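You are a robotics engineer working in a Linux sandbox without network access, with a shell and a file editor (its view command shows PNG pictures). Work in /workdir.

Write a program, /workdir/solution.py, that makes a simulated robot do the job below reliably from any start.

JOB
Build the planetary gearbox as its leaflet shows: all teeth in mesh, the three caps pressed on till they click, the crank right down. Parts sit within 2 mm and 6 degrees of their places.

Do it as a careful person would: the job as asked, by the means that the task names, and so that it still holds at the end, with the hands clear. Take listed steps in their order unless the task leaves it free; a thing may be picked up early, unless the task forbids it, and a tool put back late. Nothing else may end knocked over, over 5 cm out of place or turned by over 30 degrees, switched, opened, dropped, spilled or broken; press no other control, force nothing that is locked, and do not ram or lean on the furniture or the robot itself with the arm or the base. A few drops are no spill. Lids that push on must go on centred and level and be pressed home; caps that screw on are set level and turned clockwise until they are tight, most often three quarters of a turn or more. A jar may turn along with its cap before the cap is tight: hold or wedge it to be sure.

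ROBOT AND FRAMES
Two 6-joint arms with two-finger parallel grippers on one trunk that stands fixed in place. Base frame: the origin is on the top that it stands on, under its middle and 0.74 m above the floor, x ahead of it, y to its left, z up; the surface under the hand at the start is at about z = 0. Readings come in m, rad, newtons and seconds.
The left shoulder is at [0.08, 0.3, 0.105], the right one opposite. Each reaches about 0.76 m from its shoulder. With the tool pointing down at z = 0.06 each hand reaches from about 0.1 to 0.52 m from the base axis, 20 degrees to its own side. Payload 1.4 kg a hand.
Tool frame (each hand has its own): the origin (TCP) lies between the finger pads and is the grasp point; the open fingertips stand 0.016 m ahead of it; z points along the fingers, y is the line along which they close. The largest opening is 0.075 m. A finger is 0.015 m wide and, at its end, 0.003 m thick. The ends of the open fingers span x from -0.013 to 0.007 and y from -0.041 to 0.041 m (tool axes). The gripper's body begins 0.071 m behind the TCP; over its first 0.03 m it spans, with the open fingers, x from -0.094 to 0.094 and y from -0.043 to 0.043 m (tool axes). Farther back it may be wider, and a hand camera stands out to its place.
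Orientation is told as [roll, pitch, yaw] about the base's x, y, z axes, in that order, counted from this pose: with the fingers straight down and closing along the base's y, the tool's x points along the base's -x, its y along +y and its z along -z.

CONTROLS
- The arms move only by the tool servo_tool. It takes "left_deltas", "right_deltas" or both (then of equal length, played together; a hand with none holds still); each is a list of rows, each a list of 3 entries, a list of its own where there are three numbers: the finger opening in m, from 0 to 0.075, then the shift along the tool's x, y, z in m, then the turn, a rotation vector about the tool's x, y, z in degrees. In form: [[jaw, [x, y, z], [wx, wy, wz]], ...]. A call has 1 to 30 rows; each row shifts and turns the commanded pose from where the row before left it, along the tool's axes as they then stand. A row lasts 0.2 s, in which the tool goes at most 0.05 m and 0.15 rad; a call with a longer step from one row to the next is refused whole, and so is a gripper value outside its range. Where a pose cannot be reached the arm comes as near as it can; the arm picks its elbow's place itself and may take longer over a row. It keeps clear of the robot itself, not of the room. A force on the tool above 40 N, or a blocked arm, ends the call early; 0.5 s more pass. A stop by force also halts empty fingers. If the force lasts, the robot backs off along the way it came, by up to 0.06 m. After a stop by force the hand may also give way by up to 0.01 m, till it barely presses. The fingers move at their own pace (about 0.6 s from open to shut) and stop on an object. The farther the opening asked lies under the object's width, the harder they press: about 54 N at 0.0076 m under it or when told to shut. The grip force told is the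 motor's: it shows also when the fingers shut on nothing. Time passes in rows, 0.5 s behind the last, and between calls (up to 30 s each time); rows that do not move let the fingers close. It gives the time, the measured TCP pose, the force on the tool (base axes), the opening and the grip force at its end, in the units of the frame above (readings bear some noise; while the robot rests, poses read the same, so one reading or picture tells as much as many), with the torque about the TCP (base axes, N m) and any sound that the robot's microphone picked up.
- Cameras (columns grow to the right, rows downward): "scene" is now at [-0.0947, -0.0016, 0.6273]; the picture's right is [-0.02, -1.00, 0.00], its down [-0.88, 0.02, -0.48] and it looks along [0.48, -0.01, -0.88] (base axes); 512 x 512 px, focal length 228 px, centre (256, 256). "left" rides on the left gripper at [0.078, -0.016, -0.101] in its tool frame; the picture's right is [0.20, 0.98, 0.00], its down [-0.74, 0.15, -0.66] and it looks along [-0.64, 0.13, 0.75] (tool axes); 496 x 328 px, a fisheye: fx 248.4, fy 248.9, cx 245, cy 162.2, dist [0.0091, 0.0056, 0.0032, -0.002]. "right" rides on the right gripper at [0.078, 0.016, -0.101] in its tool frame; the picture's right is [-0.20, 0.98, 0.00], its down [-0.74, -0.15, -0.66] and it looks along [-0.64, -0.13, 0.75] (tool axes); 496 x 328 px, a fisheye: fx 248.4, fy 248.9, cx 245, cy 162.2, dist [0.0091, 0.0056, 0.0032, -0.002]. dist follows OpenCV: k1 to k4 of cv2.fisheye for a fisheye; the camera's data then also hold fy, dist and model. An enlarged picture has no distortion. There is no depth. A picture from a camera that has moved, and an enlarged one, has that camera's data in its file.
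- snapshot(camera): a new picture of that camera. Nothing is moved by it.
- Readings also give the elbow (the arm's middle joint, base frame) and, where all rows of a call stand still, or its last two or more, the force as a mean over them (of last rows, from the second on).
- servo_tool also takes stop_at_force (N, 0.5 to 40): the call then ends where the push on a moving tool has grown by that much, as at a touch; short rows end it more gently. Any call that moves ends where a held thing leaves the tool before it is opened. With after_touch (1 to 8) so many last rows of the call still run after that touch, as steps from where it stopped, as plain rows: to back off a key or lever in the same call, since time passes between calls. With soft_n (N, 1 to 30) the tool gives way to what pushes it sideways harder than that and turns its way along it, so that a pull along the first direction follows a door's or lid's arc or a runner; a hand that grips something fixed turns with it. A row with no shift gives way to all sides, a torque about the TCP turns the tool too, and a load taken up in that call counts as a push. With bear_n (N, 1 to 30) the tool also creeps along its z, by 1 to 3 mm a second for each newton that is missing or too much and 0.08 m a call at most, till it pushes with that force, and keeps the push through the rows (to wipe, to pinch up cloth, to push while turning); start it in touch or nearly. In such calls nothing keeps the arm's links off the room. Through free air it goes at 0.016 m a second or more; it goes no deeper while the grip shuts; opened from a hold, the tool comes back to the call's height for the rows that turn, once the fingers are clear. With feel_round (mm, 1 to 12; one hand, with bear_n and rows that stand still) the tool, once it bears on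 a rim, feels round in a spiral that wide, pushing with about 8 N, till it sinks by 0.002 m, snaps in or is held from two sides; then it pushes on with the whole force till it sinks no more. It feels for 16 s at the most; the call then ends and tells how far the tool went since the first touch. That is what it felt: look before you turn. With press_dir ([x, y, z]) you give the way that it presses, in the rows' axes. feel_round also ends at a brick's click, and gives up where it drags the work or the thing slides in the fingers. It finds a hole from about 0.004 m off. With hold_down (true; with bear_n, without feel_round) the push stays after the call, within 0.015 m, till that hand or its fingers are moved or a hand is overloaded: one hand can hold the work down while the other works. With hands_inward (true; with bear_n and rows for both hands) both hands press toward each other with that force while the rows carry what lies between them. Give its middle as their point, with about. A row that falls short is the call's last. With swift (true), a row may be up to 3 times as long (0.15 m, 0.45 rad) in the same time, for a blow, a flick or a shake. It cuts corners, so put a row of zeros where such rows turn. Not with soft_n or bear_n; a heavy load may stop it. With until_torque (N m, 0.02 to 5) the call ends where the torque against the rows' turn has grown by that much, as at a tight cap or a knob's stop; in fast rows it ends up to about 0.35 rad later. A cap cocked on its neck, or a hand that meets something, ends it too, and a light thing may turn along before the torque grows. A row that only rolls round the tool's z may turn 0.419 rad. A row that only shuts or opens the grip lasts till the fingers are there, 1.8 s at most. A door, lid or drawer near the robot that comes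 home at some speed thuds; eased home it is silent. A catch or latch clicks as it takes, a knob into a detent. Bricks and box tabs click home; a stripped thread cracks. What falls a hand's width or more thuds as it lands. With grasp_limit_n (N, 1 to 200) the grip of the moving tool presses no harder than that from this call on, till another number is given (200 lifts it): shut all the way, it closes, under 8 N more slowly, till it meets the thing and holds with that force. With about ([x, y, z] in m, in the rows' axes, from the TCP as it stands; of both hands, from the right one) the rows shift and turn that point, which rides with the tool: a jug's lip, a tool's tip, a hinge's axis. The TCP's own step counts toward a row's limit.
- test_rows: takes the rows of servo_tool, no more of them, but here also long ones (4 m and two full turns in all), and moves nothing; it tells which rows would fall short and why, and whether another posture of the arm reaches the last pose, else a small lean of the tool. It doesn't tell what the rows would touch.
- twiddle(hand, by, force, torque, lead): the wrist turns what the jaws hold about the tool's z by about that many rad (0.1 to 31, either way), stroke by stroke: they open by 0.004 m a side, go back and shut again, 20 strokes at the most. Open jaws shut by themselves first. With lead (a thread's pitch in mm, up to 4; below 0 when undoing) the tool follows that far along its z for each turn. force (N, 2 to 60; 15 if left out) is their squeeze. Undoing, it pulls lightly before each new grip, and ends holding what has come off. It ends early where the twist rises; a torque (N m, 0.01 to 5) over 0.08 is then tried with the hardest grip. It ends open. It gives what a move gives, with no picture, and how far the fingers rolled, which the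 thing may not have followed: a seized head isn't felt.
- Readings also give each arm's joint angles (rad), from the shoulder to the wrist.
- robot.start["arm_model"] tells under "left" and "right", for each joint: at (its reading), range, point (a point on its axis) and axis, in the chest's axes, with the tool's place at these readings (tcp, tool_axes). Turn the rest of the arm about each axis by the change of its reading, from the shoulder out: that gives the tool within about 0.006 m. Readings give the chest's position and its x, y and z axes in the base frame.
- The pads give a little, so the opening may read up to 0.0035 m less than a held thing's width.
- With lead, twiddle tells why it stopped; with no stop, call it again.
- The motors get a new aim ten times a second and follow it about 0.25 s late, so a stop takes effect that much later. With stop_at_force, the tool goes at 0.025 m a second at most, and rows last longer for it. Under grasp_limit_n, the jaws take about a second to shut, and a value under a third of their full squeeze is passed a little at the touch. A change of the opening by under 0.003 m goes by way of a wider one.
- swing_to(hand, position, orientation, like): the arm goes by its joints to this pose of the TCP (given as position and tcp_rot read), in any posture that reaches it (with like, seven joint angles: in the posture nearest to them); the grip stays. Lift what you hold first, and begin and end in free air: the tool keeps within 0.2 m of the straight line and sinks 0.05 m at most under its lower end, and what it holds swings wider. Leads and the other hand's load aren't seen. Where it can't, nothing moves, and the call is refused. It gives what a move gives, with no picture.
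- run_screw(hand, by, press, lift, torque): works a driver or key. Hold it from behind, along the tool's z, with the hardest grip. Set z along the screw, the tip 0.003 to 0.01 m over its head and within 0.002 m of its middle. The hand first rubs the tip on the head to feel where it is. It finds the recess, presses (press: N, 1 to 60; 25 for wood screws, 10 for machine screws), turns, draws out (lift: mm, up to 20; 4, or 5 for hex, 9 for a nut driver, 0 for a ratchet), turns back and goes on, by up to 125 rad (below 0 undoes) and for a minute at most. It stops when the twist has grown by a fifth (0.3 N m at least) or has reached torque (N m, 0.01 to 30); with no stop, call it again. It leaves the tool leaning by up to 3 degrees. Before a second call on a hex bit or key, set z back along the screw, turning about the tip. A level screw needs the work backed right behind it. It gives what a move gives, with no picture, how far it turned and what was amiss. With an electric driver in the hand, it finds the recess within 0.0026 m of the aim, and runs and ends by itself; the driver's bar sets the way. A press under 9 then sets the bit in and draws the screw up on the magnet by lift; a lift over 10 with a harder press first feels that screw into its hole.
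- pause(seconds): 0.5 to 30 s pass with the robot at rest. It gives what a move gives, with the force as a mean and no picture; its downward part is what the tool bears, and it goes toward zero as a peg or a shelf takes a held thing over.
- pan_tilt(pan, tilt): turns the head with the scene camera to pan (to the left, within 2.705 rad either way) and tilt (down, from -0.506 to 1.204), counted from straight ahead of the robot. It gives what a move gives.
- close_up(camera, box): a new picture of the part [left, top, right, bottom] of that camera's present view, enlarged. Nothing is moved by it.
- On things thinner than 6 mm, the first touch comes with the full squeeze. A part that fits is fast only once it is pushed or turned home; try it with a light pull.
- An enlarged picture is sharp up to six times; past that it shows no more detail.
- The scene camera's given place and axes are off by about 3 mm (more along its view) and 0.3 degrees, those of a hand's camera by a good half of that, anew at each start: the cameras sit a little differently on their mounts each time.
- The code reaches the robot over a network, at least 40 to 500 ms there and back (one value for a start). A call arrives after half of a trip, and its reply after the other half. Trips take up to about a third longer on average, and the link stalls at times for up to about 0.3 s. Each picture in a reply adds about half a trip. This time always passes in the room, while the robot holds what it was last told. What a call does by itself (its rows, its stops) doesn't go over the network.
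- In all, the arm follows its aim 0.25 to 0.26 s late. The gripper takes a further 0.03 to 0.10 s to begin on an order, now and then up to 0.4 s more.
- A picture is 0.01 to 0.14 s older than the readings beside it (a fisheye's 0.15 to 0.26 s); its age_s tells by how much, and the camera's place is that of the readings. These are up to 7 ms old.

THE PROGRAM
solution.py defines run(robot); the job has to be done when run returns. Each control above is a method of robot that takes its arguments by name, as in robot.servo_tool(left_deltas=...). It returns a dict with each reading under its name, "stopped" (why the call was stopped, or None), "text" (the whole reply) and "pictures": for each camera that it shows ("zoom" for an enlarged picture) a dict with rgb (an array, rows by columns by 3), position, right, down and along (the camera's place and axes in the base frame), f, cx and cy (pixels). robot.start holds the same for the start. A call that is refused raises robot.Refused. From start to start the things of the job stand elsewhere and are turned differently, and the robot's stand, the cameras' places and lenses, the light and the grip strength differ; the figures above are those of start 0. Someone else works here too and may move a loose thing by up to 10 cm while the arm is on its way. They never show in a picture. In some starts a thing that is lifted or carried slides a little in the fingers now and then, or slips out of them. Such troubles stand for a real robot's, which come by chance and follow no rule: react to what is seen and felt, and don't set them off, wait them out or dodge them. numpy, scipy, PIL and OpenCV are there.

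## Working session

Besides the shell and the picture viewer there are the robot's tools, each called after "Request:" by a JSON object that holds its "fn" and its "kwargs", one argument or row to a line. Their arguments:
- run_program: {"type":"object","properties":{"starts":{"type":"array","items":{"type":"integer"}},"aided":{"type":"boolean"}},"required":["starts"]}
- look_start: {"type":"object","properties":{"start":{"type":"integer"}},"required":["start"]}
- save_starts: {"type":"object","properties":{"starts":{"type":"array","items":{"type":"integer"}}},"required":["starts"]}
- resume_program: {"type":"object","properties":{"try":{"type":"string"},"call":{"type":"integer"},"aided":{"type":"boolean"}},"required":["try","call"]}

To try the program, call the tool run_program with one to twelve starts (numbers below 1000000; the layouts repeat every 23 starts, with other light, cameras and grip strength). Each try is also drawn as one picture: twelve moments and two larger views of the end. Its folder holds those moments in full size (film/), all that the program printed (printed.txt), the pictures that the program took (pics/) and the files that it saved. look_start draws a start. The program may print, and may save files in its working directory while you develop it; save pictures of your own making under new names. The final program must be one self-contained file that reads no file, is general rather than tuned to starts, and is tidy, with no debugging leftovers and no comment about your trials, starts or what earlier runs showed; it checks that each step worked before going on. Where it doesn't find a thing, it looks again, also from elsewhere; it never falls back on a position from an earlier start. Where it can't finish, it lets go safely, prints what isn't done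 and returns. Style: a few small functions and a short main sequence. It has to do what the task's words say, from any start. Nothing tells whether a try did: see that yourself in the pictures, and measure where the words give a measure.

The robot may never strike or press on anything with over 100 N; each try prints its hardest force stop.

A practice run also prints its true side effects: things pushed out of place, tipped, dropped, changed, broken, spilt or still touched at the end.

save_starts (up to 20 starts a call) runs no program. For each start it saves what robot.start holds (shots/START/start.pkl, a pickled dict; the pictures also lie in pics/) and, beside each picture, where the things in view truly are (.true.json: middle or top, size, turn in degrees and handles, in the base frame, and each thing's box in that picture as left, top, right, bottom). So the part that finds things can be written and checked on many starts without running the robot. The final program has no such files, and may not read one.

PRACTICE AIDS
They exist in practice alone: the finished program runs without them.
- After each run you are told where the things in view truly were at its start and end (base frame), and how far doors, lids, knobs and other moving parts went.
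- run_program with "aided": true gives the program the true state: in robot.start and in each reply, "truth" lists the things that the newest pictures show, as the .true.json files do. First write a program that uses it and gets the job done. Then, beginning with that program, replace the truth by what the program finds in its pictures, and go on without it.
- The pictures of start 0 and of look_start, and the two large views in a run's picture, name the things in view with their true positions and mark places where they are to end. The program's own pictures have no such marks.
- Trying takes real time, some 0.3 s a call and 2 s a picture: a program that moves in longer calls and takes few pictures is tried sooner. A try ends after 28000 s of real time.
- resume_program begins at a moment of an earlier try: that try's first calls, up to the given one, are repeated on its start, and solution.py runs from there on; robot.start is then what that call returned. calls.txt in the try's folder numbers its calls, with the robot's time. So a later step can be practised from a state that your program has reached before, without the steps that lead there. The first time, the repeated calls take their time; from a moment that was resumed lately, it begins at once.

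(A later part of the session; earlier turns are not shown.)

```bash
cd /workdir && ls && wc -l src/*.py && cat tools/build.sh && cat dev/log.py dev/resume.py dev/run1.py
```

```text
core.py
dev
geo
pics
runs
shots
solution.py
src
start0
tmp
tools
   81 src/10_geometry.py
  155 src/20_meshes.py
   57 src/25_kinds.py
  100 src/30_vision.py
   96 src/35_find.py
   36 src/50_kinematics.py
  240 src/55_arm.py
  183 src/60_bench.py
   56 src/65_steps.py
  138 src/70_plan.py
  117 src/80_take.py
  140 src/85_place.py
   56 src/90_main.py
 1455 total
#!/bin/bash
cd /workdir
python3 - "$@" <<'PY'
import glob,sys
core='\n\n'.join(open(f).read() for f in sorted(glob.glob('src/*.py')))
open('core.py','w').write(core)
open('solution.py','w').write('\n\n'.join([core]+[open(f).read() for f in sys.argv[1:]]))
compile(open('solution.py').read(),'solution.py','exec')
PY
import pickle, time, traceback, sys, types
np.set_printoptions(precision=1, suppress=True, linewidth=200, floatmode='fixed')
DEV = dict(n=0, calls=0, step='', log=open('looks.pkl', 'wb'), txt=open('dev.txt', 'w'), moves=open('moves.pkl', 'wb'))
ALL = {k.name: k for k in (BASE, BEARING, RING, PLANET, SUN, CARRIER, CAP, CRANK)}
def say(*a):
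    print(*a, file=DEV['txt'], flush=True)
def fmt(v): return ' '.join('%.1f' % x for x in v)
def note(tag, miss, arm):
    r = arm.reply
    say('  ', tag, '#%d' % DEV['n'], '[%s | %s]' % (fmt(miss[:3] * 1e3), fmt(miss[3:] / DEG)), 'F', fmt(r[arm.side + '_wrist_force']), 'g%.1f' % (arm.gap * 1e3), 's %.2f %.2f' % (DEV.get('spart', 0), DEV.get('sbase', 0)))
def pack(views): return [(cv2.imencode('.png', v.rgb.astype(np.uint8))[1], v.f, v.centre, v.pose, v.cast) for v in views]
_track = Bench.track
def track(self, arm, part, view, within, also=(), **k):
    if len(view.rgb) > 600: return _track(self, arm, part, view, within, also)
    views = [view]
    DEV['n'] += 1; guess = part.pose; pose = None; DEV['score'] = 0
    try:
        pose = _track(self, arm, part, view, within, also, **k)
        return pose
    finally:
        DEV['sbase' if part.kind is BASE else 'spart'] = DEV['score']
        pickle.dump(dict(n=DEV['n'], step=DEV['step'], kind=part.kind.name, guess=guess, pose=pose, score=DEV['score'], gap=arm.gap, tool=arm.tool, q=arm.q, side=arm.side,
            views=pack(views), call=DEV['calls'], within=within,
            others=[(o.kind.name, o.pose) for o in [*also, *self.assembly()] if o is not part]), DEV['log']); DEV['log'].flush()
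Bench.track = track
_find = find
def find(kind, plan, others=(), floor=0.0):
    r = _find(kind, plan, others, floor)
    if len(plan.view.rgb) < 600:
        DEV['n'] += 1
        say('   find #%d' % DEV['n'], kind.name, ['%s t%.0f s%.2f' % (fmt(f.pose[:3, 3] * 1e3), tilt(f.pose) / DEG, f.score) for f in r])
        pickle.dump(dict(n=DEV['n'], step=DEV['step'], kind='find ' + kind.name, views=pack([plan.view]), floor=floor, found=[f.pose for f in r], call=DEV['calls']), DEV['log'])
    return r
_read = Bench.read
def read(self, plan, *a):
    _read(self, plan, *a)
    say('  survey call', DEV['calls'], ['%s %.0f %.0f t%.0f' % (p.kind.name[:4], *p.middle[:2] * 1e3, tilt(p.pose) / DEG) for p in [self.base] + self.loose])
Bench.read = read
_fit = fit
def fit(*a, **k):
    r = _fit(*a, **k); DEV['score'] = max(DEV.get('score', 0), r.score)
    return r
_note = Arm.note
def armnote(self, reply):
    _note(self, reply)
    pickle.dump((DEV['calls'], DEV['step'], self.side, getattr(self, 'aim', self.q), self.q, self.bias, {k: v for k, v in reply.items() if k not in ('pictures', 'truth', 'arm_model')}), DEV['moves']); DEV['moves'].flush()
    extra = {k: v for k, v in reply.items() if not k.startswith(('left', 'right', 'chest', 'head', 'text', 'time', 'truth', 'pictures', 'arm_model')) and v}
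    if extra: say('   call %d t%.0f' % (DEV['calls'], reply['time']), extra)
Arm.note = armnote
_take = take
def take(bench, arm, part, grasp):
    say('  take', arm.side, fmt(part.pose[:3, 3] * 1e3), 'tilt %.0f lean %.0f' % (tilt(part.pose) / DEG, 180 - tilt(grasp.pose) / DEG), 'off', fmt(arm.offset / DEG), 'bias', fmt(arm.bias * 1e3))
    return _take(bench, arm, part, grasp)
class Counting:
    def __init__(self, robot): self._r = robot
    def __getattr__(self, name):
        a = getattr(self._r, name)
        if name in ('start', 'Refused'): return a
        def call(**k):
            DEV['calls'] += 1
            return a(**k)
        return call
CLASSES = {c.__name__: c for c in (Bench, Arm, Part, Hold)}
class Saver(pickle.Pickler):
    def persistent_id(self, o):
        if isinstance(o, Kind): return 'k' + o.name
        if isinstance(o, Counting): return 'r'
        if isinstance(o, type) and o.__name__ in CLASSES: return 'c' + o.__name__
def load(path, robot):
    u = pickle.Unpickler(open(path, 'rb'))
    u.persistent_load = lambda s: robot if s == 'r' else (ALL if s[0] == 'k' else CLASSES)[s[1:]]
    return u.load()
_attempt = attempt
def attempt(bench, step, *a):
    DEV['step'] = STEPS.index(step)
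    say(DEV['step'], step.kind.name, 'call', DEV['calls'], 't%.0f cpu%.0f' % (max(x.reply['time'] for x in bench.arms), time.process_time()))
    with open('ckpt_%d.pkl' % DEV['calls'], 'wb') as f: Saver(f).dump(bench)
    try:
        return _attempt(bench, step, *a)
    except Trouble as e:
        say('TROUBLE', e, '#%d call %d' % (DEV['n'], DEV['calls']), '<'.join(f.name for f in traceback.extract_tb(e.__traceback__)[:1:-1]))
        raise
_survey = Bench.survey
def survey(self, wanted):
    try: return _survey(self, wanted)
    except Trouble as e:
        say('TROUBLE', e, '#0 call %d' % DEV['calls'], '<'.join(f.name for f in traceback.extract_tb(e.__traceback__)[:0:-1]))
        raise
Bench.survey = survey
RESUME = None
_run = run
_Bench = Bench
def Bench(robot):
    if not RESUME: return _Bench(robot)
    DEV['calls'] = RESUME[1]
    b = load('/workdir/runs/%s/ckpt_%d.pkl' % RESUME[:2], robot)
    for k, v in dict(setbacks=0, sought=[]).items(): b.__dict__.setdefault(k, v)
    for a in b.arms:
        a.__dict__.setdefault('height', TRAVEL_HEIGHT)
    b.tried = []
    Arm.find_own_fingers = lambda self: True
    return b
_accomplish = accomplish
def accomplish(bench, steps):
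    k = len(STEPS) - len(steps)
    if k < len(bench.fitted): return True
    if RESUME and len(RESUME) > 2 and k > RESUME[2]: return False
    return _accomplish(bench, steps)
ATTEMPTS = 6
def run(robot):
    try: _run(Counting(robot))
    except Exception: say(traceback.format_exc()[-900:])
    say('END call', DEV['calls'], 'cpu%.0f' % time.process_time())
```

```bash
cd /workdir && cat src/10_geometry.py src/25_kinds.py src/50_kinematics.py
```

```text
"""Builds the planetary gearbox of the leaflet, steering each part home by the hand cameras."""
from collections import namedtuple
from contextlib import suppress

import cv2
import numpy as np
from numpy.linalg import inv, norm, solve
from scipy.spatial import KDTree
from scipy.spatial.transform import Rotation

MM, DEG, TAU = 1e-3, np.pi / 180, 2 * np.pi
UP = np.array([0.0, 0.0, 1.0])


class Trouble(Exception):
    """A step did not go as planned."""


# ---------------------------------------------------------------- poses (4 x 4 matrices)

def frame(p=(0, 0, 0), R=np.eye(3)):
    T = np.eye(4)
    T[:3, :3], T[:3, 3] = R, p
    return T


def turn(vector):
    return frame(R=cv2.Rodrigues(np.array(vector, float))[0])


def rx(a):
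    return turn((a, 0, 0))


def ry(a):
    return turn((0, a, 0))


def rz(a):
    return turn((0, 0, a))


def raised(T, height):
    return frame(height * UP) @ T


def apply(T, points):
    return np.asarray(points) @ T[:3, :3].T + T[:3, 3]


def twist(T):
    return np.r_[T[:3, 3], Rotation.from_matrix(T[:3, :3]).as_rotvec()]


def untwist(v):
    return frame(v[:3]) @ turn(v[3:])


def between(A, B):
    """Shift and turn from A to B, in the outer axes."""
    return np.r_[B[:3, 3] - A[:3, 3], twist(B @ inv(A))[3:]]


def moved(T, step):
    return frame(T[:3, 3] + step[:3], (turn(step[3:]) @ T)[:3, :3])


def tilt(T):
    return np.arccos(np.clip(T[2, 2], -1, 1))


def yaw(T):
    return np.arctan2(T[1, 0] - T[0, 1], T[0, 0] + T[1, 1])


def wrap(a, period=TAU):
    return (a + period / 2) % period - period / 2


def unit(v):
    return v / (norm(v, axis=-1, keepdims=True) + 1e-18)
# ---------------------------------------------------------------- kinds of part

# Where the pads meet a part (mm), the heading of the hand, how far the tips reach past that point, and the width.
# A spare pinch only serves to fetch a part from where no other reaches it.
Pinch = namedtuple("Pinch", "point heading depth width spare")


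def pinches(point, count, depth, width, headings=(0,), first=0.0, spare=False):
    angles = first + np.arange(count) * TAU / count
    return [Pinch(apply(rz(a), point), a + h * DEG, depth, width, spare) for a in angles for h in headings]


class Kind:
    """Shape and colour of a part, how often it repeats in a turn, and where it may be held."""

    def __init__(self, name, mesh, colour, repeats, holds, most_tilt=90, peg=0.0, rest_tilt=0.0):
        self.name, self.mesh, self.colour, self.repeats, self.holds = name, mesh, colour, repeats, holds
        self.most_tilt, self.peg, self.rest_tilt = most_tilt, peg, rest_tilt
        self.points = self.painted = mesh.scatter(2500)
        self.pitch = self.period = TAU / repeats if repeats else 1e-6
        self.middle = self.points.mean(0)
        self.radius = norm(self.points - self.middle, axis=1).max()

    def spins(self, step):
        """Turns about its axis that look different."""
        return np.linspace(0, self.period, max(3, round(self.period / step)) if self.repeats else 1, endpoint=False)


BASE = Kind("base", base_mesh(), "dark", 1, [], 0)
BEARING = Kind("bearing", bearing_mesh(), "red", 0, pinches((0, 0, 6.2), 24, 1.9, 22), peg=18 * MM)
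RING = Kind("ring gear", ring_mesh(), "pale", 42, pinches((56.6, 0, 9.5), 21, 4.5, 10.8, (90, -90), TAU / 84), 30)
PLANET = Kind("planet gear", planet_mesh(), "orange", 15, pinches((0, 0, 10.5), 30, 3.5, 41.5, (90,)))
SUN = Kind("sun gear", sun_mesh(), "yellow", 12, pinches((0, 0, 37), 36, 5, 18), 110, rest_tilt=28 * DEG)
CARRIER = Kind("carrier", carrier_mesh(), "pale", 3, pinches((0, 27, 2.3), 3, 2.6, 18, (90, -90)), 50, 19 * MM)
CAP = Kind("cap", cap_mesh(), "red", 0, pinches((0, 0, 8.5), 24, 4.5, 16), 180)
CRANK = Kind("crank", crank_mesh(), "blue", 1, pinches((0, 0, 5.3), 2, 3.3, 26), 180)
PLANET.holds += pinches((17.5, 0, 8), 15, 3.5, 25.5, (0, 180), TAU / 30, spare=True)
SUN.holds += pinches((0, 0, 12), 36, 4, 34, spare=True)
CARRIER.holds += pinches((0, 50, 2.3), 3, 2.6, 18, (90, -90), spare=True)
CRANK.holds += pinches((48, 0, 23), 12, 5, 15.5, spare=True)
SUN.period = TAU / 6
BEARING.painted = lathe([(r, 7) for r in np.linspace(6.5, 9.3, 6)], 120).reshape(-1, 3)


class Part:
    """A part where it was last seen. Its floor is the height on which it is known to lie flat, if any."""

    def __init__(self, kind, pose, floor=None):
        self.kind, self.pose, self.floor = kind, pose, floor

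    @property
    def points(self):
        return apply(self.pose, self.kind.points)

    @property
    def middle(self):
        return apply(self.pose, self.kind.middle)
# ---------------------------------------------------------------- arm kinematics

UPPER_ARM, FOREARM, FOREARM_BEND, WRIST = 0.264, 0.25224, 0.2402, 0.074
SHOULDER_OUT, SHOULDER_UP = 0.02, 0.105
FINGERS_DOWN = ry(np.pi)
WRIST_TO_TOOL = FINGERS_DOWN @ frame((0.044, 0, 0.166))
LOWEST = np.array([-2.55, -1.5, 0.42, -1.51, -1.5, -2.03])
HIGHEST = np.array([2.55, 2.03, 3.02, 1.51, 1.5, 2.03])


def forward(foot, q):
    """Tool pose for the joint angles heading, shoulder, elbow, wrist pitch, wrist roll and spin."""
    fore, pitch = q[1] + q[2] - FOREARM_BEND, q[1] + q[2] + q[3] - np.pi
    out = SHOULDER_OUT + UPPER_ARM * np.sin(q[1]) + FOREARM * np.sin(fore) - WRIST * np.sin(pitch)
    up = SHOULDER_UP + UPPER_ARM * np.cos(q[1]) + FOREARM * np.cos(fore) - WRIST * np.cos(pitch)
    return frame(foot) @ rz(q[0]) @ frame((out, 0, up)) @ ry(pitch) @ rx(q[4]) @ rz(q[5]) @ WRIST_TO_TOOL


def backward(foot, T):
    """Joint angles for a tool pose; beyond reach the arm comes out straight."""
    W = T @ inv(WRIST_TO_TOOL)
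    x, y, z = W[:3, 3] - foot
    heading = np.arctan2(y, x)
    R = rz(-heading) @ W
    pitch, roll, spin = np.arctan2(R[0, 2], R[2, 2]), -np.arcsin(R[1, 2]), np.arctan2(R[1, 0], R[1, 1])
    out, up = np.hypot(x, y) - SHOULDER_OUT + WRIST * np.sin(pitch), z - SHOULDER_UP + WRIST * np.cos(pitch)
    bend = np.arccos(np.clip((out**2 + up**2 - UPPER_ARM**2 - FOREARM**2) / (2 * UPPER_ARM * FOREARM), -1, 1))
    shoulder = np.arctan2(out, up) - np.arctan2(FOREARM * np.sin(bend), UPPER_ARM + FOREARM * np.cos(bend))
    elbow = bend + FOREARM_BEND
    return np.array([heading, shoulder, elbow, pitch + np.pi - shoulder - elbow, roll, spin])


def jacobian(foot, q, point):
    """How a point that rides on the tool shifts and turns with each joint."""
    T = forward(foot, q)
    return np.array([between(frame(point), forward(foot, q + d) @ inv(T) @ frame(point)) for d in 1e-5 * np.eye(6)]).T / 1e-5
```

```bash
cd /workdir && cat src/55_arm.py src/60_bench.py
```

```text
# ---------------------------------------------------------------- moving an arm

OPEN, TRAVEL_HEIGHT = 0.075, 0.105
SLIDING_LAG = np.array([4, 10, 8, 4.5, 6, 6]) * 1e-3
STICKING_LAG = np.array([7, 14, 13, 8, 9, 9]) * 1e-3
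STIFFNESS = np.array([80, 80, 80, 10, 10, 10])
# What the robot keeps apart: boxes (middle, half sizes) round the right hand's fingertips, camera, slide and wrist,
# and balls (middle, radius) round its shoulders, their plates and the mast.
HAND_BOXES = MM * np.array([(-1, 0, 9, 5, 15, 0), (92, 19, -101, 0, 0, 22), (-39, 0, -57, 43, 58, 12),
                            (-86, 0, -147, 14, 46, 29)])
BODY_BALLS = MM * np.vstack([*[(59, y, z, r) for y in (300, -300) for z, r in ((104, 70), (185, 45))],
                             *[(60, y + d, 36, 47) for y in (300, -300) for d in np.linspace(-73, 73, 7)],
                             (-3, 0, 24, 58), np.linspace((0, 0, 64, 40), (-29, 0, 167, 25), 6),
                             np.linspace((-29, 0, 167, 25), (-155, 0, 422, 83), 8)])


def clearance(tool, width, opening, points):
    """How far the fingers, moving between two openings, and the gripper's body stay from the points."""
    x, y, z = apply(inv(tool), points).T / MM
    front, back, inner, outer = (np.interp(z, FINGER[:, 0], FINGER[:, k]) for k in (1, 2, 3, 4))
    fingers = [x - front, 0.74 * (back - x), width / 2 / MM + inner - abs(y), abs(y) - opening / 2 / MM - outer,
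               6 * (z - 15.7)]
    body = [abs(x) - 94, abs(y) - 55, z + 71]
    return np.max(fingers, 0).min(initial=99) * MM, np.max(body, 0).min(initial=99) * MM


def eased(*counts):
    """Shares of a way that begins and ends slowly, in more steps than any of the counts."""
    return np.sin(np.linspace(0, TAU / 4, int(max(1, *counts)) + 2)[1:])**2


class Arm:
    """One arm with its hand camera. It learns the offsets of its joints' readings and of their aims."""

    def __init__(self, robot, side):
        self.robot, self.side, self.sign = robot, side, 1 if side == "left" else -1
        self.foot, self.offset, self.bias = np.array([0.06, 0.3 * self.sign, 0]), np.zeros(6), np.zeros(6)
        self.height, self.clicked, self.cornered = TRAVEL_HEIGHT, False, False
        self.note(robot.start)
        self.aim, self.swaying, self.jaw, self.lens = self.q, False, OPEN, robot.start["pictures"][side]
        self.mount, self.cast = inv(self.tool) @ camera_pose(self.lens), colour_cast(self.lens["rgb"], SHADED_WOOD)
        J = self.motion(self.tool[:3, 3]) / np.repeat([6 * MM, 0.05], 3)[:, None]
        self.first_doubt = self.doubt = inv(J.T @ J + np.eye(6) / 0.05**2)

    @property
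    def tool(self):
        return forward(self.foot, self.q + self.offset)

    def note(self, reply):
        angles = np.delete(reply[self.side + "_joint angles"], 2) - (0, 0, 0, 0, TAU / 4, 0)
        self.q = angles * (-self.sign, 1, 1, 1, self.sign, self.sign)
        self.gap, self.reply = reply[self.side + "_finger_gap"], reply
        self.clicked |= any(sound in str(reply.get("heard")) for sound in ("snap", "click"))

    def motion(self, point):
        return jacobian(self.foot, self.q + self.offset, point)

    def solve(self, tool):
        return backward(self.foot, tool) - self.offset

    def joints(self, tool, pivot=None):
        """Joint readings for a tool pose, with the fingers leaning outward about a pivot if the reach asks for it."""
        axis, about = unit(np.cross(tool[:3, 3] - self.foot, UP)), frame(tool[:3, 3] if pivot is None else pivot)
        for lean in np.arange(0, 45) * DEG:
            q = self.solve(about @ turn(lean * axis) @ inv(about) @ tool)
            if q[2] > LOWEST[2] and q[3] < HIGHEST[3]:
                break
        return q.clip(LOWEST, HIGHEST)

    def lookout(self, tool, backing=True):
        """A pose at travel height, straight over another or back along its fingers, and clear of the robot's body."""
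        way = tool[:3, 2] if backing and norm(tool[:3, 3] - self.foot) > 0.28 else UP
        above = frame(way * max(0, self.height - tool[2, 3]) / way[2]) @ tool
        best = self.joints(above, tool[:3, 3])
        for aside in np.arange(0.015, 0.13, 0.015):
            if self.room(best, self.jaw) < 0.012:
                others = [self.joints(frame(shift) @ above, tool[:3, 3]) for shift in around((aside, 0, 0), 8)]
                best = max(best, *others, key=lambda q: self.room(q, self.jaw))
        return forward(self.foot, best + self.offset)

    def rows(self, path):
        poses = [forward(self.foot, q) for q in path]
        steps = [twist(inv(A) @ B) for A, B in zip(poses, poses[1:])]
        return [[float(self.jaw), s[:3].tolist(), (s[3:] / DEG).tolist()] for s in steps]

    def room(self, q, opening):
        """How far hand and forearm stay from the robot's own body at some joint readings."""
        tool, middles, radii = forward(self.foot, q), BODY_BALLS[:, :3], BODY_BALLS[:, 3]
        gaps = abs(apply(inv(tool), middles)[:, None] * (1, -self.sign, 1) - HAND_BOXES[:, :3]) - HAND_BOXES[:, 3:]
        gaps[:, 0, 1] -= opening / 2
        forearm = self.foot + apply(rz(q[0]), (min(0.3, norm(tool[:3, 3] - self.foot)), 0, 0.28))
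        return (np.minimum(norm(gaps.clip(0), axis=2).min(1), norm(middles - forearm, axis=1) - 0.03) - radii).min()

    def play(self, aims):
        """Sends the joints through a series of aims."""
        rows = []
        for a, b in zip([self.aim, *aims], aims):
            longest = max(max(norm(shift) / 0.045, norm(spin) / 8) for _, shift, spin in self.rows(np.linspace(a, b, 5)))
            rows += self.rows(np.linspace(a, b, int(4 * longest) + 2))
        self.aim, self.swaying = aims[-1], True
        for k in range(0, len(rows), 30):
            self.note(self.robot.servo_tool(**{self.side + "_deltas": rows[k:k + 30]}))
            self.cornered = "out of reach" in self.reply["text"]
            if self.reply["stopped"] or self.cornered:
                self.aim, self.bias = self.q, np.zeros(6)
                raise Trouble(f"the {self.side} arm stopped: {self.reply['stopped'] or 'out of reach'}")

    def follow(self, path, free=True):
        """Goes through a series of joint angles, each joint's aim leading by what its friction holds back."""
        start, path = self.q, np.array(path)
        way = ((path - np.vstack([[start] * 3, path])[:-3]) / 2e-3).clip(-1, 1)
        lag = (way[-1] * (self.aim - self.bias - start)).clip(SLIDING_LAG, STICKING_LAG)
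        self.play([*(path + self.bias + way * lag), path[-1] + self.bias + way[-1] * lag])
        if free:
            self.bias = self.bias + 0.2 * (self.aim - self.q - way[-1] * SLIDING_LAG - self.bias) * (abs(self.q - start) > 8e-3)

    def move(self, goal, pace=0.015, free=True):
        step = between(self.tool, goal)
        self.follow([self.joints(moved(self.tool, step * t)) for t in eased(norm(step[:3]) / pace, norm(step[3:]) / 0.1)], free)

    def settle(self, goal, tolerance):
        """Moves to a pose and corrects until the readings are within the tolerance."""
        for _ in range(5):
            self.move(goal)
            if norm(between(self.tool, goal)[:3]) < tolerance:
                break

    def trim_wrist(self, change, tolerance):
        """Turns the wrist's joints by small angles, each with a run-up and again till it lands within its tolerance."""
        target, way = self.q + np.r_[0, 0, 0, change], np.r_[0, 0, 0, np.sign(change)]
        lead = way * SLIDING_LAG
        for _ in range(4):
            off = abs(target - self.q) > np.r_[1, 1, 1, tolerance]
            if not (off * way).any():
                break
            back = -way * (STICKING_LAG + 8e-3)
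            self.play([target + self.bias + off * d for d in (back, back, 0, lead, lead)])
            lead = lead + 0.5 * off * (target - self.q)

    def dip(self, point, depth):
        """Lowers a point of the tool by the shoulder alone, so that friction keeps the other joints where they are."""
        change = -depth / self.motion(point)[2, 1] * np.eye(6)[1]
        self.follow([self.q + t * change for t in eased(depth / (2 * MM))], free=False)

    def bear(self, point, force, wiggle=0.0):
        """Presses straight down at a point of the tool, rocking the wrist if asked, and eases off again."""
        rest, give = self.q + self.bias, -force * self.motion(point)[2] / STIFFNESS
        rocking = [wiggle * np.array([0, 0, 0, np.sin(a), np.cos(a), 2 * np.sin(0.7 * a)]) for a in range(18 if wiggle else 2)]
        self.play([rest + t * give for t in eased(force / 4)] + [rest + give + r for r in rocking])
        note("bear", np.zeros(6), self)
        self.play([self.q + self.bias + (1 - t) * (self.aim - self.bias - self.q) for t in eased(force / 8)])

    def get_clear(self):
        """Leaves a place too near the robot's body by a single stride, since short steps from there are not made."""
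        strides = [frame(shift) @ self.tool for shift in around((0.02, 0, 0.025), 8)]
        self.aim, self.cornered = max(map(self.joints, strides), key=lambda q: self.room(q, self.jaw)), False
        self.note(self.robot.servo_tool(**{self.side + "_deltas": self.rows([self.q, self.aim])}))
        if self.reply["stopped"] or "out of reach" in self.reply["text"]:
            self.aim = self.q

    def rise(self):
        if self.cornered:
            self.get_clear()
        if self.tool[2, 3] < self.height - 0.01:
            self.move(self.lookout(self.tool, backing=False))

    def polar(self, tool):
        """Bearing, distance and height of a pose from the foot, with the hand's lean and spin."""
        x, y, z = tool[:3, 3] - self.foot
        hand = rz(-np.arctan2(y, x)) @ tool @ FINGERS_DOWN
        return np.r_[np.arctan2(y, x), np.hypot(x, y), z, twist(hand @ rz(-yaw(hand)))[3:], yaw(hand)]

    def route(self, stations):
        """Joint angles along a way through some polar poses."""
        paces = (0.1, 0.03, 0.03, 0.1, 0.1, 0.1, 0.1)
        way = [a + t * (b - a) for a, b in zip(stations, stations[1:]) for t in eased(*abs(b - a) / paces)]
        return [self.joints(frame(self.foot) @ rz(w[0]) @ frame((w[1], 0, w[2])) @ turn(w[3:6]) @ rz(w[6]) @ FINGERS_DOWN)
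                for w in way]

    def sweep(self, goal, obstacles):
        """Swings round the foot to a pose, by the first of several ways that is clear; long swings are made drawn in."""
        ends = first, last = self.polar(self.tool), self.polar(goal)
        drawn_in = [[np.r_[w[0], reach - 0.2 * min(0, w[4]), w[2:]] for w in ends] for reach in (0.2, 0.25, 0.3)]
        unchanged = [[np.r_[heading, w[1:]] for w in ends] for heading in (first[0], last[0], 0)]
        options = []
        for stations in [[]] * int(abs(last[0] - first[0]) < 0.7) + drawn_in + unchanged:
            path = self.route([first, *stations, last])
            room = np.array([(self.room(q, self.jaw), *clearance(forward(self.foot, q + self.offset), 0, self.jaw, obstacles))
                             for q in path])
            options.append((np.square((room[[0, -1]].min(0, initial=0.02) - room).clip(0)).sum(), path))
            if options[-1][0] == 0:
                break
        self.follow(min(options, key=lambda option: option[0])[1])

    def set_jaw(self, opening):
        self.jaw = np.clip(opening, 0, OPEN)
        self.play([self.q + self.bias] * 3)

    def picture(self, points, margin):
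        """An enlarged picture of the points from the hand camera."""
        seen = apply(inv(self.tool @ self.mount), points)
        angle = np.arctan2(norm(seen[:, :2], axis=1), seen[:, 2])[:, None]
        uv = self.lens["f"] * angle * unit(seen[:, :2]) + (self.lens["cx"], self.lens["cy"])
        limit = np.array(self.lens["rgb"].shape[1::-1])
        low, high = uv.min(0).clip(0, limit), uv.max(0).clip(0, limit)
        half = np.clip(max(high - low) / 2 + self.lens["f"] * margin / norm(seen.mean(0)), 38, 125)
        middle = ((low + high) / 2).clip(half, limit - half)
        if self.swaying:
            self.note(self.robot.pause(seconds=0.5))
            self.swaying = False
        return self.robot.close_up(camera=self.side, box=np.r_[middle - half, middle + half].tolist())["pictures"]["zoom"]

    def look(self, points, margin):
        return View(self.picture(points, margin), self.tool @ self.mount, self.cast)

    def fingers(self):
        return finger_mesh(self.gap), self.tool

    def find_own_fingers(self):
        """Corrects the camera's place on the hand by where it sees the fingers."""
        mesh, tool = self.fingers()
        view = self.look(apply(tool, mesh.vertices[mesh.vertices[:, 2] > -0.02]), 12 * MM)
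        found = fit(mesh, slide(mesh, tool, view, (), 8 * MM), [view], (), (14, 8, 5, 3, 2), np.repeat([3e-3, 3e-4], 3))
        if found.score > 0.4:
            self.mount = inv(found.pose) @ view.pose
        return found.score > 0.4

    def level_by(self, part):
        """Learns joint offsets from a part just seen that is known to lie flat; gives the correction of all just seen."""
        before = self.tool
        miss = np.r_[part.floor - part.pose[2, 3], np.cross(part.pose[:3, 2], UP)[:2]]
        noise = np.diag(np.square([8 * MM if part.floor else MM, *[0.35 * MM / part.kind.radius] * 2]))
        H, doubt = self.motion(part.pose[:3, 3])[2:5], self.doubt + 0.03 * self.first_doubt
        trust = inv(H @ doubt @ H.T + noise)
        if miss @ trust @ miss < 50:
            gain = doubt @ H.T @ trust
            self.offset, doubt = self.offset + gain @ miss, 0.97 * (doubt - gain @ H @ doubt)
        self.doubt = doubt
        return self.tool @ inv(before)

# ---------------------------------------------------------------- what is known of the bench

PARKING = [{"left": (0.9, 0.4, 1.25), "right": (-2.3, 0.4, 1.25)},
           {"left": (2.2, 0.4, 1.25), "right": (-1.2, -0.5, 2.0)},
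           {"left": (1.2, -0.5, 2.0), "right": (0.3, 0.1, 1.45)}]
CLOSE_FIT = NEAR_REACHES, np.repeat([0.005, 0.025], 3)
WIDE_FIT = FAR_REACHES, np.repeat([0.02, 0.1], 3)
SPIN_FIT = (8, 5, 3, 2), (0.002, 0.002, 0.002, 0.01, 0.01, 0.2)
NUDGES = [about(a * DEG) for a in (8, -8, 20, -20) for about in (ry, rz, rx)]
SWINGS = [ry(side * a * DEG) for a in range(32, 100, 12) for side in (1, -1)]


class Bench:
    """The arms, the base with the parts fitted so far, the loose parts, and what else is in the way."""

    def __init__(self, robot):
        self.robot, self.arms = robot, [Arm(robot, "left"), Arm(robot, "right")]
        self.base, self.fitted, self.loose, self.pegs, self.tried, self.sought = None, [], [], [], [], []
        self.clutter, self.vacant, self.hold, self.setbacks = np.zeros((0, 3)), None, None, 0

    def assembly(self):
        return [self.base, *self.fitted]

    def obstacles(self, but=None):
        parts = [part for part in self.assembly() + self.loose if part and part is not but]
        return np.vstack([self.clutter, *[part.points for part in parts]])

    def travel(self, arm, goal):
        points = self.obstacles()
        arm.rise()
        arm.sweep(goal, points[points[:, 2] > 0.065])

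    def park(self, arm, variant=0):
        q = np.r_[PARKING[variant][arm.side], 1.45, 0, 0]
        if abs(q - arm.q).max() > 0.15:
            self.travel(arm, forward(arm.foot, q + arm.offset))

    def approach(self, arm, tool):
        """Brings one arm above a pose, with the other out of its way."""
        self.park(self.arms[arm is self.arms[0]])
        self.travel(arm, arm.lookout(tool))

    def panorama(self):
        """The table as the scene camera sees it, put together from enlarged tiles."""
        whole = self.robot.start["pictures"]["scene"]
        view, size = View(whole, camera_pose(whole)), len(whole["rgb"])
        uv = view.project(frame(), np.mgrid[-0.04:0.56:0.02, -0.72:0.48:0.02, 0:1].reshape(3, -1).T)
        rgb = np.zeros((4 * size, 4 * size, 3), np.uint8)
        for i, j in np.unique(uv[view.covers(uv)] * 4 // size, axis=0).astype(int) * size:
            tile = self.robot.close_up(camera="scene", box=[int(v) // 4 for v in (i, j, i + size, j + size)])["pictures"]["zoom"]
            rgb[j:j + size, i:i + size] = tile["rgb"]
            whole = dict(tile, rgb=rgb, cx=tile["cx"] + i, cy=tile["cy"] + j)
        return View(whole, camera_pose(whole), colour_cast(rgb))

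    def survey(self, wanted):
        """Parks the arms, in one way after another, till the scene camera shows the base and the next part."""
        for k in range(len(PARKING)):
            for arm in sorted(self.arms, key=lambda arm: arm.tool[2, 3]):
                self.park(arm, (self.setbacks // 3 + k) % len(PARKING))
            if self.hold and self.hold.is_lost():
                self.hold = None
            with suppress(Trouble):
                self.read(Plan(self.panorama()), wanted[bool(self.hold):])
                if self.hold or self.nearest(wanted[0]):
                    return
        raise Trouble(f"the base and a {wanted[0].name} are not both to be seen")

    def find_base(self, plan):
        """Finds the base in the scene: by its colour while it is bare, later near where it was."""
        found = [f.pose for f in find(BASE, plan) if f.score > 0.82 or not self.base]
        if found:
            self.base = self.base or Part(BASE, found[0], 0.0)
            self.put_base(found[0])
        elif self.base:
            self.follow_base(self.arms[0], plan.view, 0.11)
        else:
            raise Trouble("the base is not to be seen")

    def read(self, plan, wanted):
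        untouched = not self.base
        self.find_base(plan)
        base, self.loose = self.base.pose, []
        self.put_base(frame((*base[:2, 3], 0)) @ rz(yaw(base)))
        for kind in dict.fromkeys(wanted):
            parts = [Part(kind, raised(f.pose, -base[2, 3])) for f in find(kind, plan, floor=kind.peg) if f.score > 0.65]
            for part in parts if untouched else ():
                lay_flat(part, plan.view)
            self.loose += sorted((part for part in parts if self.is_new(part, plan.view)), key=self.visits)[:wanted.count(kind)]
        self.pegs += [part.middle for part in self.loose if part.floor]
        self.map_clutter(plan)

    def visits(self, part):
        """How often a hand has set out for this spot in the present step."""
        return sum(norm((part.middle - spot)[:2]) < 0.02 for spot in self.sought)

    def nearest(self, kind):
        """The loose part of a kind that is nearest to the base, if any is known."""
        parts = [part for part in self.loose if part.kind is kind]
        return min(parts, key=lambda part: self.visits(part) // 2 + norm(part.middle - self.base.middle), default=None)

    def is_new(self, part, view, but=None):
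        """Whether a part that a view shows is not just a known one of the same colour."""
        twins = [o for o in self.fitted + self.loose if o.kind.colour == part.kind.colour and o.kind is not RING and o is not but]
        ray = unit(part.middle - view.pose[:3, 3])
        return norm(part.middle - self.base.middle) < 0.56 and all(norm(np.cross(ray, part.middle - o.middle)) > 0.011 for o in twins)

    def map_clutter(self, plan):
        """Takes what is not wood, a known part or an arm's foot for an obstacle; the leaflets rise from their edges."""
        other = np.uint8(plan.seen & ~plan.masks["wood"])
        eye = plan.view.pose[:3, 3]
        for points in (part.points[::5] for part in self.assembly() + self.loose):
            for i, j in (shadow(points, eye) - TABLE_CORNER) / MM:
                cv2.circle(other, (int(j), int(i)), 10, 0, -1)
        other = cv2.morphologyEx(cv2.morphologyEx(other, cv2.MORPH_OPEN, np.ones((5, 5))), cv2.MORPH_CLOSE, np.ones((9, 9)))
        self.vacant = cv2.distanceTransform(np.uint8(plan.seen & (other == 0)), cv2.DIST_L2, 5) * MM
        for i, j in (np.int32((arm.foot[:2] - TABLE_CORNER) / MM) for arm in self.arms):
            other[i - 48:i + 48, j - 115:j + 115] = 0
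        _, labels, boxes, _ = cv2.connectedComponentsWithStats(other)
        leaflet = (boxes[:, 4] > 5000) & (boxes[:, 1] * MM + TABLE_CORNER[0] > 0.3)
        heights = np.where(leaflet[labels], 2.0 * np.cumsum(leaflet[labels], 0), 45 * other)[::4, ::4] * MM
        self.clutter = np.c_[np.argwhere(heights) * 4 * MM + TABLE_CORNER, heights[heights > 0].clip(0, 0.27)]

    def put_base(self, pose):
        change = pose @ inv(self.base.pose)
        for part in self.assembly():
            part.pose = change @ part.pose

    def screens(self, arm, part, also=()):
        """What may hide a part from a hand camera."""
        near = self.assembly() if norm(part.middle - self.base.middle) < 0.2 else []
        return [arm.fingers()] + [(other.kind.mesh, other.pose) for other in [*also, *near] if other is not part]

    def track(self, arm, part, view, within, also=()):
        """Where a part is in a view, given that it is about where it was or has swung between the fingertips."""
        mesh, screens, held = part.kind.mesh, self.screens(arm, part, also), self.hold and self.hold.part is part
        pivot = arm.tool @ frame((0, 0, 0.013)) if held else frame(part.middle, arm.tool[:3, :3])
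        best = Fit(part.pose, 0.0, 0.0)
        for k, turned in enumerate([frame()] * 3 + NUDGES + (SWINGS if held else [])):
            guess = slide(mesh, pivot @ turned @ inv(pivot) @ part.pose, view, screens, within) if k else part.pose
            for spin in np.arange(0, 0.9 * part.kind.period, part.kind.pitch):
                pose, score, length = fit(mesh, guess @ rz(spin), [view], screens, *(WIDE_FIT if k > 1 else CLOSE_FIT))
                score -= min(0.12, 0.3 * tilt(inv(part.pose) @ pose)) + 0.02 * (k > 1)
                best = max(best, Fit(pose, score, length), key=lambda f: f.score)
            if k > 1 and best.score > 0.62:
                break
        if best.score < 0.43:
            raise Trouble(f"the {part.kind.name} is not where it was")
        return best.pose

    def follow_base(self, arm, view, within, also=()):
        """Finds the base anew in a view, up to some distance from where it was."""
        before = self.base.pose
        for distance in (within, within / 3):
            self.put_base(slide(BASE.mesh, before, view, self.screens(arm, self.base, also), distance, level=True))
            with suppress(Trouble):
                return self.put_base(self.track(arm, self.base, view, max(4 * MM, distance / 10), also))
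            self.put_base(before)
        raise Trouble("the base is not where it was")

    def see_base(self, arm, within, also):
        self.follow_base(arm, arm.look(self.base.points, max(5 * MM, within / 2)), within, also)
        self.put_base(arm.level_by(self.base) @ self.base.pose)

    def see_fitted(self, arm, kind, also):
        """Measures how the fitted gears of a kind are turned now."""
        gears = [part for part in self.fitted if part.kind is kind]
        view = arm.look(np.vstack([gear.points for gear in gears]), 5 * MM)
        for gear in gears:
            screens, best = self.screens(arm, gear, also), Fit(gear.pose, 0.45, 0.0)
            for spin in kind.spins(10 * DEG):
                found = fit(kind.mesh, gear.pose @ rz(spin), [view], screens, *SPIN_FIT)
                if found.length > 100 and found.score > best.score + 0.04 * bool(spin):
                    best = found
            gear.pose = best.pose


def lay_flat(part, view):
    """Sets a part that the scene camera saw about level exactly onto the table or its peg."""
    kind, eye = part.kind, view.pose[:3, 3]
    if tilt(part.pose) < 6 * DEG or kind is CAP:
        part.floor = kind.peg if part.pose[2, 3] > kind.peg / 2 else 0.0
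        middle = eye + (part.middle - eye) * (part.floor + kind.middle[2] - eye[2]) / (part.middle[2] - eye[2])
        part.pose = frame(middle) @ rz(yaw(part.pose)) @ frame(-kind.middle)
```

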